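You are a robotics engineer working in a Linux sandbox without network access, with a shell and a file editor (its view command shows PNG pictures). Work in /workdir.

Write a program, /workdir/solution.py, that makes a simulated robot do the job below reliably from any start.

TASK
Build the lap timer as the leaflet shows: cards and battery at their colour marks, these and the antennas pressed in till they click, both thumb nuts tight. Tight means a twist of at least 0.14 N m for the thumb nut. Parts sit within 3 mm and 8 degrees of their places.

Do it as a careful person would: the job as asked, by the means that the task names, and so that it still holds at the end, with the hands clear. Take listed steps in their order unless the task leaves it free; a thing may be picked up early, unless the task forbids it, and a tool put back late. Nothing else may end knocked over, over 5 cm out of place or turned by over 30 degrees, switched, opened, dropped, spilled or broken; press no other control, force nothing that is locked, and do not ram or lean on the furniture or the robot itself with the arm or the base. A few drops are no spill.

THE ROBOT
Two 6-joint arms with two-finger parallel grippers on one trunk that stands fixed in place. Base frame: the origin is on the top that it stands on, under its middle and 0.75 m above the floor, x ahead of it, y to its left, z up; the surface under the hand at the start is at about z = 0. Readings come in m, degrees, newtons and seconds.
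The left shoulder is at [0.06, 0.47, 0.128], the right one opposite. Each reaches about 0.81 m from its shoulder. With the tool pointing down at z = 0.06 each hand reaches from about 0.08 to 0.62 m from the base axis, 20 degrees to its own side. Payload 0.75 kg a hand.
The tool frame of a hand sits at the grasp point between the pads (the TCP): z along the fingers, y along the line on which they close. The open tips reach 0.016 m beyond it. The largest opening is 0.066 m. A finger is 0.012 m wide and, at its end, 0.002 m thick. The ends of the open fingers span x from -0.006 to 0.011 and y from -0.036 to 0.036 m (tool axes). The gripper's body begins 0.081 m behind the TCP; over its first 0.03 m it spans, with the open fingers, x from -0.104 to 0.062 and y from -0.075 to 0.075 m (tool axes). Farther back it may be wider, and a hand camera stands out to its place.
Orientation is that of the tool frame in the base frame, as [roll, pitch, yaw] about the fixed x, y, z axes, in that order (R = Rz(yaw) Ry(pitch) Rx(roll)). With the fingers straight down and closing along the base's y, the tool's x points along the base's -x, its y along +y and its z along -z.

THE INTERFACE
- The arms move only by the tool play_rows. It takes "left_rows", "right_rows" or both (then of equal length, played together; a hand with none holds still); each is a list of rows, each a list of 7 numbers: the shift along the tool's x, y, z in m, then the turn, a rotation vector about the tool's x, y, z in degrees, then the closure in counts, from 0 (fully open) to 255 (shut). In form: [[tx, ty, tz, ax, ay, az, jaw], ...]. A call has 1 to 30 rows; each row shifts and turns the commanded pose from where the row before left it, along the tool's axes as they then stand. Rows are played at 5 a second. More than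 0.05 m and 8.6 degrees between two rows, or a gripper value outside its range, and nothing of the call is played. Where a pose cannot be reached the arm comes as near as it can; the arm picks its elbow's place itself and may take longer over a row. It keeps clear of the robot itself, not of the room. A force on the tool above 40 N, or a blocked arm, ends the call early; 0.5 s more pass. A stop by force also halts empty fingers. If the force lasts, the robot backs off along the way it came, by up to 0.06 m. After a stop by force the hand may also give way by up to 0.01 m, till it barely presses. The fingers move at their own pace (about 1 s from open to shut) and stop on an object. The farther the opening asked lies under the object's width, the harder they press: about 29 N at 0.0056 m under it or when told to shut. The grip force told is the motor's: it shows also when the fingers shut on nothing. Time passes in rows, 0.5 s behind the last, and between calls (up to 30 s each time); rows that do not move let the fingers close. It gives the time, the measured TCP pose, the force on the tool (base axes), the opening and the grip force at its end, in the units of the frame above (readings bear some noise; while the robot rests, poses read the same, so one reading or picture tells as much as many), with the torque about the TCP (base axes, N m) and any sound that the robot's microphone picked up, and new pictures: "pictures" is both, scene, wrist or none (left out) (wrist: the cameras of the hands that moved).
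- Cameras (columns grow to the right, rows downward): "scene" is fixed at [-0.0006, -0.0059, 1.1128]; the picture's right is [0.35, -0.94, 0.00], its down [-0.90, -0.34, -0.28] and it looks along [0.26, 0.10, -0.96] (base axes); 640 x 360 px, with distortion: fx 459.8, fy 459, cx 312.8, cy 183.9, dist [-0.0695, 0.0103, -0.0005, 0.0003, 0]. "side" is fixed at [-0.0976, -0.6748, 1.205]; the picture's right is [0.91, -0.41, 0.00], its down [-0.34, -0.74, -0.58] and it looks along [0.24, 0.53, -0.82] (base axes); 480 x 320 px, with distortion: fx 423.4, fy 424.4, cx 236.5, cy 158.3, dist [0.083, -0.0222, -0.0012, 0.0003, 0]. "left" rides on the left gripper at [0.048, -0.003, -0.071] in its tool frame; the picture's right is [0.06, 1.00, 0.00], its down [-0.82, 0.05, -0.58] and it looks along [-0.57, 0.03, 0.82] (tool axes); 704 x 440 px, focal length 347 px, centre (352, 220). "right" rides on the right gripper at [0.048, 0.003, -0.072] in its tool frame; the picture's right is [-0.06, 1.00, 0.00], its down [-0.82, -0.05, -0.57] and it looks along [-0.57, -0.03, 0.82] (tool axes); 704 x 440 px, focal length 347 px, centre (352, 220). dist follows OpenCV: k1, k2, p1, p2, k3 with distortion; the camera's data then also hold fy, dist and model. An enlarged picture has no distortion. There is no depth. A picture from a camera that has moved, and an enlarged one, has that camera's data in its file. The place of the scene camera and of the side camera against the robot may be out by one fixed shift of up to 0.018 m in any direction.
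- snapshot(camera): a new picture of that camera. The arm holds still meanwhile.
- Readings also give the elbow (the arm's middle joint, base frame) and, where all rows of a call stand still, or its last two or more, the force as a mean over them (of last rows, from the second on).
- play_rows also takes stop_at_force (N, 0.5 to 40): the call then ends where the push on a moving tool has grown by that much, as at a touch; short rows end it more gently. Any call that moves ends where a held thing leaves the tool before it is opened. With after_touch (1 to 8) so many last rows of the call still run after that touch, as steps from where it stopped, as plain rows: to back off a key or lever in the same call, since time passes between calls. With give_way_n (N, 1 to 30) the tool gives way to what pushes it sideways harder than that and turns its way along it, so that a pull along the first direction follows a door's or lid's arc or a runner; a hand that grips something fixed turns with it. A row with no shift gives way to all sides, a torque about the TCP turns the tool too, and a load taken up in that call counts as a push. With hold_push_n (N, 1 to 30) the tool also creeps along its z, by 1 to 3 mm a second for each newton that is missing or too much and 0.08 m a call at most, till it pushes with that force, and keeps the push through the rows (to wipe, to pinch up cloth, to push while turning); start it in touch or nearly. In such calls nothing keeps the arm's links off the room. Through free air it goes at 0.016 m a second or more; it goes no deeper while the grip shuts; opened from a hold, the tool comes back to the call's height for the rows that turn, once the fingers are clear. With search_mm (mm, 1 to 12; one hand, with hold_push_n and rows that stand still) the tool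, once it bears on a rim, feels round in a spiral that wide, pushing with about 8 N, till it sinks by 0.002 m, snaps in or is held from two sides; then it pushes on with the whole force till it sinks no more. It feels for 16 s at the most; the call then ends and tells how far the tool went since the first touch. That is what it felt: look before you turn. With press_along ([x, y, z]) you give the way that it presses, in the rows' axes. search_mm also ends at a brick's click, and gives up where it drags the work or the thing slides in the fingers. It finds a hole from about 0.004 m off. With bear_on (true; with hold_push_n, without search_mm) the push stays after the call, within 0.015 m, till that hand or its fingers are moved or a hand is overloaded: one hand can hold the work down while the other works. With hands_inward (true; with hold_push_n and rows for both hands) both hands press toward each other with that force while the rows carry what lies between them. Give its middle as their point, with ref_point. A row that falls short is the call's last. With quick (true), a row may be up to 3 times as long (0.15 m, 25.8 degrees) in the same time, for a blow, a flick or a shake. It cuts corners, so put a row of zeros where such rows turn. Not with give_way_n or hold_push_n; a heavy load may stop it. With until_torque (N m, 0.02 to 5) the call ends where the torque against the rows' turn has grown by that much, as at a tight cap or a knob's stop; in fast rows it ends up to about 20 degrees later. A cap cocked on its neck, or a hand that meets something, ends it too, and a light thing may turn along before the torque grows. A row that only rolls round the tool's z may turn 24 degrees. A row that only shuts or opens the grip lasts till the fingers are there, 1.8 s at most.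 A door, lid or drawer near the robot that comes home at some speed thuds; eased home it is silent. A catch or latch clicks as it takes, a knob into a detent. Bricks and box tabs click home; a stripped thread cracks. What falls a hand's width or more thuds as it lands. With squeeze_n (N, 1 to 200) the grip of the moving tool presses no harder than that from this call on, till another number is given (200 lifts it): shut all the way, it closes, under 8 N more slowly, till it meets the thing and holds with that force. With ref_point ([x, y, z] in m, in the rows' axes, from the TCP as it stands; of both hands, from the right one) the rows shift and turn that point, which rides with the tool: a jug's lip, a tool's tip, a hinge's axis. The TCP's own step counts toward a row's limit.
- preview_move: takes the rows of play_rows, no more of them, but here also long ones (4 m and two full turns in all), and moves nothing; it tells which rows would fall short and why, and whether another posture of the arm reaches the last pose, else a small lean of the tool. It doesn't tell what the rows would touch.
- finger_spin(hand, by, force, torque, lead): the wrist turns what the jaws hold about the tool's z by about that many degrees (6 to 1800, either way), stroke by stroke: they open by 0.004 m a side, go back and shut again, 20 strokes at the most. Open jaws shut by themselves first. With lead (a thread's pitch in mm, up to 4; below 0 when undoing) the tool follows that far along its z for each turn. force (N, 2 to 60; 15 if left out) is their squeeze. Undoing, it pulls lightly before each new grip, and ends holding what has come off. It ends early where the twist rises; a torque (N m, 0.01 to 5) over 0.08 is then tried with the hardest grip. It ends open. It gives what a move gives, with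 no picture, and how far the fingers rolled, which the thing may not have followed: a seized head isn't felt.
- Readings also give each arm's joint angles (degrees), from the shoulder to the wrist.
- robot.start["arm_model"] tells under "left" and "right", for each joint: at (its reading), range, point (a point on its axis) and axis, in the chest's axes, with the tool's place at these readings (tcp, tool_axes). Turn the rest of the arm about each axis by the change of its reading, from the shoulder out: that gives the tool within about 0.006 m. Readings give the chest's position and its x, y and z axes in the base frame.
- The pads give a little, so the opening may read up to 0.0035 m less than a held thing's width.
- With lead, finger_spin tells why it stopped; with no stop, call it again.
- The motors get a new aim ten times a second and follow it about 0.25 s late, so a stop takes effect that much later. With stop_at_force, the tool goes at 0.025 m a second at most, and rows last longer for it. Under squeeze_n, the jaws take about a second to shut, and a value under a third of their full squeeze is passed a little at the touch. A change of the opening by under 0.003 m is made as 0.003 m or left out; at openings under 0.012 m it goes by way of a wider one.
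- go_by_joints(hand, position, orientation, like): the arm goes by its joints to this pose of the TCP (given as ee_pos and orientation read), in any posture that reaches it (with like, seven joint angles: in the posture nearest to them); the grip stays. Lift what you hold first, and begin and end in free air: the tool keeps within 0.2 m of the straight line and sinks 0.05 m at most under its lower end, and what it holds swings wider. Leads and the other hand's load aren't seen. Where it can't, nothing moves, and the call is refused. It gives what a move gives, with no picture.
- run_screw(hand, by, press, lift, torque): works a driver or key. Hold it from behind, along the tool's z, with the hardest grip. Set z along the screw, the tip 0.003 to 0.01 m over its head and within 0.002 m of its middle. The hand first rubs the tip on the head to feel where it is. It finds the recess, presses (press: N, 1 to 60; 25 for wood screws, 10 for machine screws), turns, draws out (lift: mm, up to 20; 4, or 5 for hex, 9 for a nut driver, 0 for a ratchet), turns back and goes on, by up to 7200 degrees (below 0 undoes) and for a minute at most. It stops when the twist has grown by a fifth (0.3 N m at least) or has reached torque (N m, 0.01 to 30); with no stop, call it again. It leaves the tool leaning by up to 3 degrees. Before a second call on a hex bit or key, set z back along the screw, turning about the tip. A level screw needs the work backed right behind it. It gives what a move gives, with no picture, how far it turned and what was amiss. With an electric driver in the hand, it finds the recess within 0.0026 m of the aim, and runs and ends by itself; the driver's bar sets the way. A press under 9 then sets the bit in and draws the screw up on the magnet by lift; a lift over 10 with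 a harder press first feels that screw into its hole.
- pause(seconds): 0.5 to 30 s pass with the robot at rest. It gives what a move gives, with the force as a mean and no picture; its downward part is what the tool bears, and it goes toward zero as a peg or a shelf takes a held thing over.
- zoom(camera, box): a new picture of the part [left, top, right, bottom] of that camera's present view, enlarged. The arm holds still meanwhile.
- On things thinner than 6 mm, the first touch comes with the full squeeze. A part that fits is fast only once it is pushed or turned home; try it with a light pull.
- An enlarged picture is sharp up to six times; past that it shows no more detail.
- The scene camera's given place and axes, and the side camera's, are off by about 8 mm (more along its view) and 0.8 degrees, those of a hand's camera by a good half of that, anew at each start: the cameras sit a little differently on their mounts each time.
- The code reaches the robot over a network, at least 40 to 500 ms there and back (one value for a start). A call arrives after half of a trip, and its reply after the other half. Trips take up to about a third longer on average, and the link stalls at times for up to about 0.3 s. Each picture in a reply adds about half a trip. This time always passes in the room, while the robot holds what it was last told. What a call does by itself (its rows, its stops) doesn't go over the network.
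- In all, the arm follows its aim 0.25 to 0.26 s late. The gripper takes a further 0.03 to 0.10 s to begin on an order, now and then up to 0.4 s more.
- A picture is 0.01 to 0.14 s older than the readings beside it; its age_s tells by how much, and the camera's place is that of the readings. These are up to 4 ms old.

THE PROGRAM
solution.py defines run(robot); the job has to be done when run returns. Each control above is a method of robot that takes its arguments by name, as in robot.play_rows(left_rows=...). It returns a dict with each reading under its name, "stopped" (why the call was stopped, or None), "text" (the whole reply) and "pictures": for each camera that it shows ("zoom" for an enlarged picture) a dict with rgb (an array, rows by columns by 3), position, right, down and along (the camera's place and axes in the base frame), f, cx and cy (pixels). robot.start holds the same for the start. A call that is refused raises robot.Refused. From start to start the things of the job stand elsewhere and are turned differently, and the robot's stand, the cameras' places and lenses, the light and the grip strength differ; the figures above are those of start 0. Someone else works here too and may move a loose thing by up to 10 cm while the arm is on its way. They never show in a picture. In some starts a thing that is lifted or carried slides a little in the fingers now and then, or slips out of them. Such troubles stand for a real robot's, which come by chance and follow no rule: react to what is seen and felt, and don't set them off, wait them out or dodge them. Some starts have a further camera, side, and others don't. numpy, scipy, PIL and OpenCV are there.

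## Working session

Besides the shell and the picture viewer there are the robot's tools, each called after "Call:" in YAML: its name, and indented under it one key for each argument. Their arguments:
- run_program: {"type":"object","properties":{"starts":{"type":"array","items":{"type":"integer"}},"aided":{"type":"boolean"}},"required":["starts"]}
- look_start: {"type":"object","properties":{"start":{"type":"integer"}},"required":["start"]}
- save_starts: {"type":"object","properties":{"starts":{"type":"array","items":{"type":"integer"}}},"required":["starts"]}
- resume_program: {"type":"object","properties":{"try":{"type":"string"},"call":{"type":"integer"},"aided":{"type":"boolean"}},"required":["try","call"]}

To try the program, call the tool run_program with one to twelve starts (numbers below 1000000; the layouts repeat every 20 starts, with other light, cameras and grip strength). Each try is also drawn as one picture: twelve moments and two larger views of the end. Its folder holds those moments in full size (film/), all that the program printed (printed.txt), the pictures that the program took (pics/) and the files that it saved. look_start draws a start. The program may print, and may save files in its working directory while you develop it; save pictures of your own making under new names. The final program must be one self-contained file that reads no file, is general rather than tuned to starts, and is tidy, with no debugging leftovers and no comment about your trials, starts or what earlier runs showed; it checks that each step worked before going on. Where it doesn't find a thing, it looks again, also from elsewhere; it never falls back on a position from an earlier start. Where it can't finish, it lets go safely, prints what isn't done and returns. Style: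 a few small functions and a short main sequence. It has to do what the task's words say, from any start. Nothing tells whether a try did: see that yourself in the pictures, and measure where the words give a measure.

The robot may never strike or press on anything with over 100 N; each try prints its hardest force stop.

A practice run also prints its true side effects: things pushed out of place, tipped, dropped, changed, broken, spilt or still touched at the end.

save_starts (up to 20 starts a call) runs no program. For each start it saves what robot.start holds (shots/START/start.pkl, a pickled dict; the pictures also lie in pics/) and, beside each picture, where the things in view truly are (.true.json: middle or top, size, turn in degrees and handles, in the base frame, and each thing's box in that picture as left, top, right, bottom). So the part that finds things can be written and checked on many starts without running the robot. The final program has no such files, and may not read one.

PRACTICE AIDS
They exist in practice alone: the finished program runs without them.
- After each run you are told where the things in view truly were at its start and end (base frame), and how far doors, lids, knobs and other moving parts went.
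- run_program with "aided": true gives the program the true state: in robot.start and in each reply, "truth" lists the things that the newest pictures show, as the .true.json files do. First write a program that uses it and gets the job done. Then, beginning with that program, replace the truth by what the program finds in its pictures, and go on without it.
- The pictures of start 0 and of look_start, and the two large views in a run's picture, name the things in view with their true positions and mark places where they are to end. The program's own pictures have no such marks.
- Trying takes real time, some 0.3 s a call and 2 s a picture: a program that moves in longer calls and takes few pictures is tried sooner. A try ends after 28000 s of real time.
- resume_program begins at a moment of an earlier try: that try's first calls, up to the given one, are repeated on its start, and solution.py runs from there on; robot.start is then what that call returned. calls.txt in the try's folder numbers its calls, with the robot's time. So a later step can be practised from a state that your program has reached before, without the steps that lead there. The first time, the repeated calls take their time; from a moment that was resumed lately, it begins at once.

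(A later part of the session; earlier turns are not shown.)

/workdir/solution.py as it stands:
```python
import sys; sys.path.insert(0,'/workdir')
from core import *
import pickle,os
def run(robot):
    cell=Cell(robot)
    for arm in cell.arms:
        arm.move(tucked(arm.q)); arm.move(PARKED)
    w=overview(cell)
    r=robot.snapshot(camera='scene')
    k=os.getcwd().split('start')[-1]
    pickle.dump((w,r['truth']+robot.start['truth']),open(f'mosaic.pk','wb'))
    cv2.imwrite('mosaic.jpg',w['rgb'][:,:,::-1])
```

View /workdir/v/a.png

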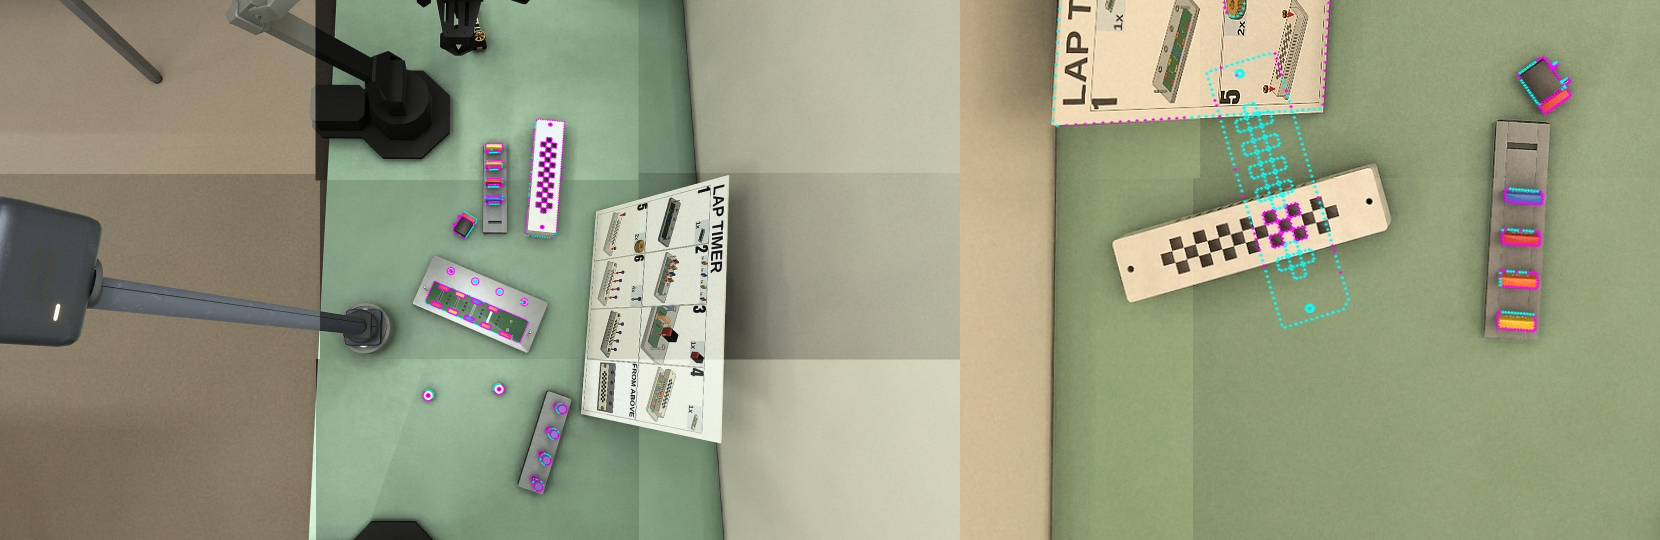

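```bash
cd /workdir && ls && wc -l src/*.py && cat build.py
```

```text
__pycache__
build.py
core.py
dbg.py
offline.py
old
pics
runs
shots
solution.py
src
start0
t1.py
t2.py
t3.py
tile.py
v
xcell.py
xlib.py
  104 src/1_geometry.py
  115 src/2_shapes.py
  173 src/3_vision.py
  109 src/4_parts.py
  225 src/5_robot.py
  166 src/6_planning.py
   88 src/7_cell.py
   74 src/8_finding.py
  127 src/9_actions.py
   28 src/A_main.py
 1209 total
import glob,sys
def source(): return '\n\n'.join(open(f).read().strip('\n')+'\n' for f in sorted(glob.glob('/workdir/src/*.py')))
if __name__=='__main__':
    open('/workdir/core.py','w').write(source())
    if 'final' in sys.argv: open('/workdir/solution.py','w').write(source())
```

```bash
cd /workdir && cat src/1_geometry.py src/2_shapes.py
```

```text
"""Builds the lap timer: cards, battery, cover, thumb nuts and antennas, in the leaflet's order."""
import functools
import itertools

import cv2
import numpy as np
from numpy.linalg import inv, norm
from scipy.ndimage import gaussian_filter1d
from scipy.spatial import ConvexHull
from scipy.spatial.transform import Rotation

MM, DEG = 1e-3, np.pi / 180
UP = np.array([0, 0, 1.0])


class Failed(Exception):
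    """A step did not work; the text says what was seen or felt."""


# ---------------------------------------------------------------- geometry

def frame(axes=np.eye(3), origin=(0, 0, 0)):
    T = np.eye(4)
    T[:3, :3], T[:3, 3] = axes, origin
    return T


def shift(x=0, y=0, z=0):
    return frame(origin=(x, y, z))


def turn(axis, angle):
    """Rotation about "x", "y" or "z"; an array of angles gives an array of frames."""
    i, j = {"x": (1, 2), "y": (2, 0), "z": (0, 1)}[axis]
    T = np.tile(np.eye(4), np.shape(angle) + (1, 1))
    T[..., i, i] = T[..., j, j] = np.cos(angle)
    T[..., j, i], T[..., i, j] = np.sin(angle), -np.sin(angle)
    return T


def apply(T, points):
    return np.asarray(points, float) @ T[:3, :3].T + T[:3, 3]


def to_vec(T):
    return np.r_[T[:3, 3], Rotation.from_matrix(T[:3, :3]).as_rotvec()]


def from_vec(v):
    return frame(Rotation.from_rotvec(v[3:]).as_matrix(), v[:3])


def unit(v):
    return v / (norm(v, axis=-1, keepdims=True) + 1e-12)


def ramp(x, low, high):
    return np.clip((x - low) / (high - low), 0, 1)


def spread(mm, degrees):
    """Covariance of a pose from its standard deviations along and about its own axes."""
    return np.diag(np.r_[np.full(3, MM) * mm, np.full(3, DEG) * degrees] ** 2)


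def jacobian(function, x, step=1e-6):
    """How the frame function(x) moves, in its own axes, with each entry of x."""
    back = inv(function(x))
    moves = np.array([back @ function(x + d) for d in step * np.eye(len(x))])
    return np.c_[moves[:, :3, 3], moves[:, 2, 1], moves[:, 0, 2], moves[:, 1, 0]].T / step


# ---------------------------------------------------------------- kinematics

UPPER_ARM, FOREARM, HAND = np.array([0.06, 0, 0.3]), 0.3, 0.1997
TOOL_AXES, DOWN = frame([[0, 0, 1], [0, 1, 0], [-1, 0, 0]]), turn("y", np.pi)
JOINT_LOW = np.array([-150, -90, 24, -165, 15, -168]) * DEG
JOINT_HIGH = np.array([150, 65, 165, 165, 120, 168]) * DEG


def links(mirror, q):
    """Frames of elbow, wrist and tool, from the shoulder; mirror is -1 for the left arm and 1 for the right."""
    q = np.moveaxis(q, -1, 0)
    elbow = turn("z", mirror * q[0]) @ turn("y", q[1]) @ shift(*UPPER_ARM)
    wrist = elbow @ turn("y", q[2] - np.pi / 2) @ turn("x", mirror * q[3]) @ shift(FOREARM)
    return elbow, wrist, wrist @ turn("y", q[4]) @ turn("x", mirror * q[5]) @ shift(HAND) @ TOOL_AXES


def joints_for(mirror, T):
    """Joint angles with the elbow up and the wrist bent down; NaN where T is out of reach."""
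    wrist = T[..., :3, 3] - HAND * T[..., :3, 2]
    span, upper, crank = norm(wrist, axis=-1), norm(UPPER_ARM), np.arctan2(UPPER_ARM[0], UPPER_ARM[2])
    with np.errstate(invalid="ignore"):
        lean = np.arccos(wrist[..., 2] / span) - np.arccos((upper**2 + span**2 - FOREARM**2) / (2 * upper * span))
        bend = np.arccos((span**2 - upper**2 - FOREARM**2) / (2 * upper * FOREARM))
    heading = np.arctan2(wrist[..., 1], wrist[..., 0])
    R = turn("y", np.pi / 2 - lean - bend) @ turn("z", -heading) @ T @ TOOL_AXES.T
    return np.stack([mirror * heading, lean - crank, bend + crank,
                     mirror * np.arctan2(R[..., 1, 0], -R[..., 2, 0]), np.arccos(R[..., 0, 0].clip(-1, 1)),
                     mirror * np.arctan2(R[..., 0, 1], R[..., 0, 2])], -1)


def in_range(q):
    return ((q >= JOINT_LOW) & (q <= JOINT_HIGH)).all(-1)
# ---------------------------------------------------------------- shapes (given in mm)

class Solid:
    """A convex body. With a colour, its outline is looked for in pictures."""

    def __init__(self, corners, colour=None):
        hull = ConvexHull(np.asarray(corners, float) * MM)
        self.corners, self.colour = hull.points[hull.vertices], colour
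        self.planes = np.unique(hull.equations.round(6), axis=0)

    def hides(self, eye, points, margin):
        """Whether the way from the eye to each point leads through this body."""
        rate = (points - eye) @ self.planes[:, :3].T
        crossing = (margin - self.planes[:, :3] @ eye - self.planes[:, 3]) / np.where(rate == 0, 1e-12, rate)
        return np.where(rate < 0, crossing, 0).max(1) < np.where(rate >= 0, crossing, 1).min(1)


class Outline:
    """Points on a flat border, the way out of the colour at each, and the way the face looks."""

    def __init__(self, points, outward, colour, facing=UP):
        self.points, self.outward = np.array(points, float) * MM, np.array(outward, float)
        self.colour, self.facing = colour, facing

    def placed(self, T):
        R = T[:3, :3]
        return Outline(apply(T, self.points) / MM, self.outward @ R.T, self.colour, R @ self.facing)

    def inverted(self):
        return Outline(self.points / MM, -self.outward, self.colour, self.facing)


def patch(x, y, z, length, width, colour, step=2.0):
    sides = [(1, 0, length, width), (-1, 0, length, width), (0, 1, width, length), (0, -1, width, length)]
    marks = [([x + i * a / 2 - j * t, y + j * a / 2 + i * t, z], [i, j, 0]) for i, j, a, b in sides
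             for t in np.linspace(step / 2 - b / 2, b / 2 - step / 2, max(2, int(b / step)))]
    return Outline(*zip(*marks), colour)


def disc(x, y, z, diameter, colour):
    outward = turn("z", np.arange(16) * np.pi / 8)[:, :3, 0]
    return Outline(outward * diameter / 2 + [x, y, z], outward, colour)


def block(xs, ys, zs, colour=None, rounding=0.0):
    low, high = np.array([xs, ys, zs], float).T
    signs = np.array(list(itertools.product((-1, 1), repeat=3)))[:, None]
    bulges = unit(np.array(list(itertools.product((0, 1), repeat=3)))[1:])
    return Solid(((low + high) / 2 + signs * ((high - low) / 2 + rounding * (bulges - 1))).reshape(-1, 3), colour)


def lathe(x, y, profile, colour=None):
    """A round body from (diameter, height) pairs."""
    ring = turn("z", np.arange(24) * np.pi / 12)[:, :3, 0]
    return Solid(np.vstack([ring * d / 2 + [x, y, z] for d, z in profile]), colour)


def extent(shape):
    corners = np.vstack([piece.corners if isinstance(piece, Solid) else piece.points for piece in shape])
    return corners.min(0), corners.max(0)


def finger_edges(opening):
    """The straight borders of both fingers as the hand's camera sees them, in tool axes."""
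    edges = []
    for side in (1, -1):
        for a, b, outward, count in (((8.3, 0, 16), (-1.6, -0.1, 16), (0, -side, 0), 6),
                                     ((-1.6, -0.1, 16), (-18.4, 4.6, -30), (0, -side, 0), 30),
                                     ((8.5, 2.2, 15), (13.9, 14.2, -12), (1, 0, 0), 20)):
            a, b = (np.array([x, side * (y + opening / 2 / MM), z]) for x, y, z in (a, b))
            across = unit(np.cross(b - a, [48, 0, -71] - a))
            across *= np.sign(across @ outward)
            facing = unit(np.cross(b - a, across))
            facing *= np.sign(facing @ ([48, 0, -71] - a))
            edges.append(Outline(np.linspace(a, b, count + 2)[1:-1], [across] * count, "dark", facing))
    return edges


def finger_bodies(side):
    wedge = [(8.4, 0, 16), (-1.6, 0, 16), (8.4, 2, 16), (-1.6, 2, 16), (-31, 8, -64), (24, 8, -64), (-31, 37, -64),
             (24, 37, -64)]
    return [Solid(np.multiply(wedge, [1, side, 1])), block((-31, 27.5), sorted((11 * side, 50 * side)), (-64, -46))]


def hand_balls(opening):
    """Balls (x, y, z, radius) that fill the hand, in tool axes."""
    balls = [(52, 0, -80, 27), (0, 0, -145, 48), (0, 0, -200, 48),
             *((x, y, -101, 25) for x in (-15, 15) for y in (-55, -18, 18, 55)),
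             *((x, y, -104, 29) for x in (-50, -82) for y in (-10, 10))]
    for back, side in itertools.product((0.015, 0.07, 0.15, 0.25, 0.38, 0.54, 0.74, 1), (1, -1)):
        radius = 1 + 13.5 * back
        balls += [(x, side * (opening / 2 / MM + 8 * back + radius), 16 - 80 * back, radius)
                  for x in np.linspace(radius - 1.6 - 29.4 * back, 8.4 + 15.6 * back - radius, 3)]
    return np.array(balls) * MM


def box_balls(low, high):
    """Points spread through a box, as balls of no size."""
    steps = [np.linspace(a, b, 2 + int((b - a) / (25 * MM))) for a, b in zip(low, high)]
    return np.array(list(itertools.product(*steps, [0])))


def carry(T, balls):
    """Balls at one pose or at each of an array of poses."""
    centres = balls[:, :3] @ np.swapaxes(T[..., :3, :3], -1, -2) + T[..., None, :3, 3]
    return np.concatenate([centres, np.broadcast_to(balls[:, 3:], centres.shape[:-1] + (1,))], -1)


def gap_between(balls, others):
    distance = norm(balls[..., None, :3] - others[..., None, :, :3], axis=-1)
    return (distance - balls[..., None, 3] - others[..., None, :, 3]).min((-1, -2))


FINGERS = {side: finger_bodies(side) for side in (1, -1)}
PAD, OPEN = np.array([3.4, 0, 9]) * MM, 66 * MM
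```

```bash
cd /workdir && cat src/3_vision.py src/4_parts.py
```

```text
# ---------------------------------------------------------------- vision

HUES = {"red": (3, 12), "orange": (24, 11), "yellow": (52, 12), "blue": (220, 22), "purple": (278, 25),
        "brass": (39, 14), "tan": (37, 12), "green": (125, 40)}


def likeness(rgb, colour, glare=True):
    """How well each pixel fits a named colour, from 0 to 1. Brass may glare white."""
    hsv = cv2.cvtColor(np.ascontiguousarray(rgb, np.float32), cv2.COLOR_RGB2HSV)
    hue, saturation, value = np.moveaxis(hsv, -1, 0)
    if colour == "dark":
        return ramp(value, 0.55, 0.4) * ramp(saturation * value, 0.16, 0.1)
    if colour == "table":
        return ramp(abs(hue - 118), 60, 48) * ramp(saturation, 0.04, 0.1)
    middle, width = HUES[colour]
    off = abs((hue - middle + 180) % 360 - 180)
    like = ramp(off, width + 6, width - 2) * ramp(saturation, 0.22, 0.38) * ramp(value, 0.15, 0.3)
    if glare and colour == "brass":
        return np.maximum(like, ramp(value, 0.78, 0.86) * np.maximum(ramp(hue, 70, 62), ramp(saturation, 0.17, 0.13)))
    return like


class View:
    """One picture. Poses of things are given in the camera's axes."""

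    def __init__(self, picture):
        self.image = picture["rgb"].astype(np.float32) / 255
        self.focal, self.centre = picture["f"], np.array([picture["cx"], picture["cy"]]) - 0.5
        axes = np.array([picture["right"], picture["down"], picture["along"]]).T
        self.told_pose = frame(Rotation.from_matrix(axes).as_matrix(), picture["position"])
        self.blockers, self.maps = [], {}

    def pixels(self, T, points):
        seen = apply(T, points)
        return seen[..., :2] / np.maximum(seen[..., 2:], 1e-3) * self.focal + self.centre

    def screen(self, things):
        """Takes note of the poses and shapes of what may hide things."""
        self.blockers = [(inv(T), body, self.pixels(T, body.corners)) for T, shape in things for body in shape
                         if isinstance(body, Solid)]

    def hidden(self, points):
        uv, hidden = self.pixels(np.eye(4), points), np.zeros(len(points), bool)
        for back, body, corners in self.blockers:
            near = ((uv > corners.min(0) - 4) & (uv < corners.max(0) + 4)).all(1)
            if near.any():
                hidden[near] |= body.hides(back[:3, 3], apply(back, points[near]), 0.7 * MM)
        return hidden

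    def colour_map(self, colour):
        if colour not in self.maps:
            self.maps[colour] = cv2.GaussianBlur(likeness(cv2.GaussianBlur(self.image, (0, 0), 0.8), colour), (0, 0), 2)
        return self.maps[colour]

    def spots(self, colour, angle):
        """Rays to the middles of the spots of a colour, and their sizes as angles; angle is the size looked for."""
        blurred = cv2.GaussianBlur(self.colour_map(colour), (0, 0), angle * self.focal / 11)
        _, _, stats, middles = cv2.connectedComponentsWithStats(np.uint8(blurred > 0.27))
        rays = np.c_[(middles[1:] - self.centre) / self.focal, np.ones(len(middles) - 1)]
        return zip(rays, np.sqrt(stats[1:, cv2.CC_STAT_AREA]) / self.focal)

    def border(self, part, T):
        """Points on a part's border as seen from here, and the outward way at each in the picture."""
        if isinstance(part, Solid):
            uv = self.pixels(T, part.corners)
            ring = cv2.convexHull(uv.astype(np.float32), returnPoints=False)[:, 0]
            ring = np.r_[ring, ring[0]]
            steps = np.diff(uv[ring], axis=0)
            way = np.r_[0, np.cumsum(norm(steps, axis=1))]
            at = np.linspace(1e-6, way[-1], int(np.clip(way[-1] / 3, 12, 120)), endpoint=False)
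            points = np.stack([np.interp(at, way, c) for c in part.corners[ring].T], 1)
            along, outward = steps[np.searchsorted(way, at) - 1], self.pixels(T, points) - uv.mean(0)
        else:
            visible = unit(inv(T)[:3, 3] - part.points) @ part.facing > 0.3
            points, way_out = part.points[visible], part.outward[visible] * 1e-4
            uv = self.pixels(T, points)
            along = self.pixels(T, points + np.cross(part.facing, way_out)) - uv
            outward = self.pixels(T, points + way_out) - uv
        across = unit(along[:, ::-1] * [1, -1])
        return points, across * np.sign((across * outward).sum(1))[:, None]

    def samples(self, shape, T):
        """The border points of a shape that are in plain view, their outward ways and their colours."""
        parts = [k for k, part in enumerate(shape) if part.colour]
        borders = [self.border(shape[k], T) for k in parts]
        points, across = (np.vstack(a) for a in zip(*borders))
        owner = np.repeat(parts, [len(b[0]) for b in borders])
        uv, eye = self.pixels(T, points), inv(T)[:3, 3]
        free = (uv > 3).all(1) & (uv < np.array(self.image.shape[1::-1]) - 4).all(1) & (apply(T, points)[:, 2] > 0.02)
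        for k, part in enumerate(shape):
            if isinstance(part, Solid):
                free &= (owner == k) | ~part.hides(eye, points, -0.2 * MM)
        free &= ~self.hidden(apply(T, points))
        return points[free], across[free], np.array([part.colour or "" for part in shape])[owner[free]]

    def edges(self, uv, across, colours, reach):
        """For each point, how far out the picture's edge of that colour lies, and how sure that is."""
        t = np.arange(-reach - 4, reach + 4.01, 0.5)
        line, sideways = uv[:, None] + t[:, None] * across[:, None], (across[:, ::-1] * [1, -1])[:, None]
        profile = sum(cv2.remap(self.image, (line + s * sideways).astype(np.float32), None, cv2.INTER_LINEAR,
                                borderMode=cv2.BORDER_REPLICATE) for s in (-1, 0, 1)) / 3
        slope, light_slope = (norm(gaussian_filter1d(p, 1.4, axis=1, order=1), axis=2) for p in (profile, profile**2.6))
        score = (slope >= np.roll(slope, 1, 1)) & (slope > np.roll(slope, -1, 1)) & (abs(t) <= reach)
        score = score * slope / (slope + 0.03) * np.exp(-0.5 * (t / reach) ** 2)
        for colour in set(colours) - {"any"}:
            inside, outside = (likeness(profile[colours == colour], colour, glare) for glare in (True, False))
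            score[colours == colour] *= np.roll(inside, 4, 1) * (1 - 0.85 * np.roll(outside, -4, 1))
        rows, best = np.arange(len(uv)), score.argmax(1)
        near = (best[:, None] + np.arange(-2, 3)).clip(1, len(t) - 2)
        peak = near[rows, light_slope[rows[:, None], near].argmax(1)]
        a, b, c = (light_slope[rows, peak + k] for k in (-1, 0, 1))
        fine = (0.25 * (a - c) / np.minimum(a - 2 * b + c, -1e-9)).clip(-0.4, 0.4)
        return t[peak] + fine, ramp(score[rows, best], 0.1, 0.4)

    def match(self, shape, T, moves=np.zeros((1, 2))):
        """How well the colours fit a pose, for each of some moves across the picture, and the most they could."""
        points, across, colours = self.samples(shape, T)
        uv, score = self.pixels(T, points), np.zeros(len(moves))
        for colour, side in itertools.product(set(colours) - {"any"}, (1, -1)):
            probes = (moves[:, None] + (uv - 3 * side * across)[colours == colour]).astype(np.float32)
            score += side * cv2.remap(self.colour_map(colour), probes, None, cv2.INTER_LINEAR).sum(1)
        return score, (colours != "any").sum()

    def slide(self, shape, T, span):
        """Moves a pose across the picture, by up to span pixels, to where the colours fit best."""
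        moves = np.array(list(itertools.product(np.arange(-span, span + 1.0, 3), repeat=2)))
        move = moves[((1 + self.match(shape, T, moves)[0]) * (1 - 0.2 * (moves**2).sum(1) / span**2)).argmax()]
        return shift(*move * T[2, 3] / self.focal) @ T

    def fit(self, shape, guess, doubt, start=None, reaches=(12, 8, 5, 3, 2, 2)):
        """Lays a shape's borders on the picture's edges; doubt is the covariance of the guess."""
        T, prior = guess if start is None else start, inv(doubt)
        for reach in reaches:
            points, across, colours = self.samples(shape, T)
            if len(points) < 8:
                return Fit(T, doubt, 0, 8)
            uv = self.pixels(T, points)
            offset, sure = self.edges(uv, across, colours, reach)
            goal = uv + offset[:, None] * across
            for scale in np.array([1, 0.5, 0.25, 0.25]) * reach:
                miss, seen = ((goal - self.pixels(T, points)) * across).sum(1), apply(T, points)
                pull = self.focal / seen[:, 2:] * np.c_[across, -(across * seen[:, :2]).sum(1) / seen[:, 2]] @ T[:3, :3]
                J = np.c_[pull, np.cross(points, pull)]
                weight = sure / (1 + (miss / max(scale, 0.7)) ** 2) ** 2 / max(1.5, scale) ** 2
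                H = J.T @ (weight[:, None] * J) + prior
                T = T @ from_vec(np.linalg.solve(H, J.T @ (weight * miss) - prior @ to_vec(inv(guess) @ T)))
        hits = int(((sure > 0.3) & (abs(miss) < 1.3)).sum())
        return Fit(T, inv(H), hits, len(points))

    def noise(self, shape, T):
        """Covariance of a fit's steady errors: blurred edges make a small thing's distance and turn unsure."""
        low, high = extent(shape)
        sizes, distance = np.sort(high - low), norm(T[:3, 3])
        blur = 1.5 * distance / self.focal
        ray = np.r_[T[:3, 3] @ T[:3, :3], 0, 0, 0] * blur / sizes[1]
        return spread(0.3 * blur / MM, blur / sizes[2] / DEG) + np.outer(ray, ray)

    def best_fit(self, shape, guess, doubt):
        """A fit that searches as widely as the guess is doubtful."""
        span = 3 * np.sqrt(np.trace(doubt[:3, :3])) * self.focal / norm(guess[:3, 3])
        fits = [self.fit(shape, guess, doubt, reaches=(8, 5, 3, 2, 2))]
        if span > 12:
            fits += [self.fit(shape, guess, doubt, self.slide(shape, shift(z=depth * MM) @ guess, min(span, 90)),
                              (20, 12, 8, 5, 3, 2, 2)) for depth in (-12, 0, 12)]
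        return max(fits, key=lambda fit: fit.hits)


class Fit:
    """A fitted pose, its covariance, and how many of how many border points met an edge."""

    def __init__(self, pose, doubt, hits, count):
        self.pose, self.doubt, self.hits, self.share = pose, doubt, hits, hits / count
        self.good = hits >= 24 and self.share > 0.5
# ---------------------------------------------------------------- the parts (origin: middle of the face they sit on)

CARD_SLOTS = {"red": -80, "yellow": -44, "blue": -8, "orange": 28}
SOCKETS, STUDS = (-81, -27, 27, 81), (-112, 112)
PLATE_TOP, BOARD_TOP, HOLDER_TOP, COVER_HEIGHT, STUD_TOP = 16.0, 17.7, 14.0, 39.0, 62.5

BASE = [block((-128, 128), (-56, 56), (0, PLATE_TOP - 0.5)), patch(0, -18, 17.1, 208, 48, "green", 4),
        patch(72, -38, 17.5, 26, 7.6, "red"),
        *(patch(x, y, 17.5, 20, 8.4, colour) for colour, x in CARD_SLOTS.items() for y in (-36.8, 0.8)),
        *(disc(x, 38, 16.3, size, colour) for x in SOCKETS for size, colour in ((14.4, "brass"), (5.8, "dark"))),
        *(lathe(x, -18, [(4.3, PLATE_TOP), (4.3, STUD_TOP)]) for x in STUDS)]

BATTERY = [block((-11, 11), (-12.4, 22), (0.1, 29.9), "dark", 1.7), block((-11, 11), (-22, -12.4), (0, 30), "red", 1.7),
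           *(lathe(0, y, [(size, 0), (size, -6), (size - 1.5, -7)], "brass") for y, size in ((-9.5, 4.1), (9.5, 2.6)))]

COVER = [block((-122, 122), (-29, 29), (0, COVER_HEIGHT), "any", 0.5),
         *(patch(11 * i, 11 * j, 39.1, 11, 11, "dark", 3.5) for i in range(-7, 8) for j in (-1, 0, 1) if (i + j) % 2),
         *(disc(x, 0, 39.1, 6.1, "any") for x in STUDS)]

NUT = [lathe(0, 0, [(18.8, 0), (20, 0.6), (20, 12.4), (18.8, 13)], "brass"), disc(0, 0, 13.1, 6.2, "any")]

ANTENNA = [lathe(0, 0, [(16, 49.3), (18, 50.3), (18, 63.3), (13, 66)], "purple"),
           lathe(0, 0, [(5.8, 10.7), (5.8, 49.3)], "dark"), lathe(0, 0, [(11.5, 0), (11.5, 10.7)], "brass"),
           lathe(0, 0, [(4, -8), (4, 0)])]


LEAFLET = [block((-210, 210), (0, 305), (-40, -1)), patch(0, 154, 0, 420, 302, "table", 8).inverted(),
           disc(-114, 129, 0, 24, "tan"), *(disc(x, 80, 0, 7, "purple") for x in (124, 143, 162, 181))]


def card_shape(colour):
    shields = [patch(-side * 11, 0, 4.55, 14, 22, colour).inverted().placed(turn("y", side * np.pi / 2))
               for side in (1, -1)]
    return [block((-4.05, 4.05), (-16.9, 16.9), (0, 30), colour, 0.9), block((-4.5, 4.5), (-11, 11), (4, 18)),
            block((-1.5, 1.5), (-11, 11), (-7, 0)), *shields]


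class Grip:
    """A way to hold a part: the tool's pose in the part's axes, the width between the pads and how poor it is."""

    def __init__(self, tool, width, cost=0.0):
        self.tool, self.width, self.cost = tool, width, cost
        self.opening = min(width + 16 * MM, OPEN)


def grips(point, headings, angles, width, cost=0.0, shallow=0):
    """Grips with the pads at a point; at heading 0 they close along y, and the angle turns the hand about that line."""
    return [Grip(shift(*np.multiply(point, MM)) @ turn("z", heading * DEG) @ turn("y", (180 + angle) * DEG)
                 @ shift(*-PAD) @ shift(z=-shallow * MM), width * MM, cost) for heading in headings for angle in angles]


class Thing:
    """A shape, the poses in which it can rest, its symmetric turns, and its spot: colour, size, x, y, z."""

    def __init__(self, name, shape, rests, spins, spot):
        self.name, self.shape, self.rests = name, shape, rests
        self.colour, self.spot_size, self.spot = spot[0], spot[1] * MM, np.multiply(spot[2:], MM)
        self.spins = turn("z", np.arange(spins) * 2 * np.pi / spins)
        self.low, self.high = extent(shape)
        self.pose, self.placed = None, False


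class Part(Thing):
    """A thing with a seat on the base, which it meets at the height rim, lowered from hover above that."""

    def __init__(self, looks, seat, grips, rim, hover=12, clicks=True):
        super().__init__(*looks)
        self.seat, self.rim, self.hover = shift(*np.multiply(seat, MM)), rim * MM, hover * MM
        self.grips, self.clicks, self.balls = grips, clicks, box_balls(self.low, self.high)


def resting(height, axis="y", angle=0):
    return shift(z=height * MM) @ turn(axis, angle * DEG)


ENDS, FACES = (0, 180), (90, -90)
NEAR_UPRIGHT, ASLANT = (0, 15, -15, 30, -30, 45, -45), (60, -60, 90, -90)


def card(colour):
    ways = (grips((0, 0, 20), ENDS, NEAR_UPRIGHT, 33.8) + grips((0, 0, 20), FACES, NEAR_UPRIGHT + ASLANT, 9, 0.2)
            + grips((0, 0, 15), ENDS, (45, -45) + ASLANT, 33.8, 1, 4))
    looks = colour + " card", card_shape(colour), [resting(HOLDER_TOP), resting(4.5, "y", 90)], 2, (colour, 22, 0, 0, 17)
    return Part(looks, (CARD_SLOTS[colour], -18, BOARD_TOP), ways, 7)


def battery():
    ways = (grips((0, 0, 21), ENDS, NEAR_UPRIGHT, 44, 0.2) + grips((0, 0, 21), FACES, NEAR_UPRIGHT, 22)
            + grips((0, 0, 13), ENDS, ASLANT + (135, -135, 180), 44, 0.5) + grips((0, 0, 13), FACES, ASLANT, 22, 0.5))
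    rests = [resting(HOLDER_TOP), resting(30, "y", 180),
             *(resting(height, axis, angle) for height, axis in ((11, "y"), (22, "x")) for angle in (90, -90))]
    return Part(("battery", BATTERY, rests, 1, ("red", 21, 0, -17, 15)), (72, -18, BOARD_TOP), ways, 7)


def cover():
    ways = [grip for x in (0, 10, -10) for grip in grips((x, 0, 28), ENDS, (0, 15, -15, -30, -45), 58, abs(x) / 20)]
    return Part(("cover", COVER, [resting(0)], 2, ("dark", 58, 0, 0, 39)), (0, -18, PLATE_TOP), ways, 10.5, 38, False)


def nut(number):
    looks = f"thumb nut {number + 1}", NUT, [resting(0), resting(10, "y", 90)], 12, ("brass", 19, 0, 0, 6.5)
    return Part(looks, (STUDS[number], -18, PLATE_TOP + COVER_HEIGHT), grips((0, 0, 9.5), [0], NEAR_UPRIGHT, 20), 7.5,
                clicks=False)


def antenna(number):
    ways = grips((0, 0, 56.5), [0], NEAR_UPRIGHT + ASLANT, 18) + grips((0, 0, 5.3), [0], (90, -90), 11.5, 1, 2)
    looks = f"antenna {number + 1}", ANTENNA, [resting(HOLDER_TOP), resting(5.75, "y", 86.3)], 12, ("purple", 19, 0, 0, 57)
    return Part(looks, (SOCKETS[number], 38, PLATE_TOP), ways, 8)
```

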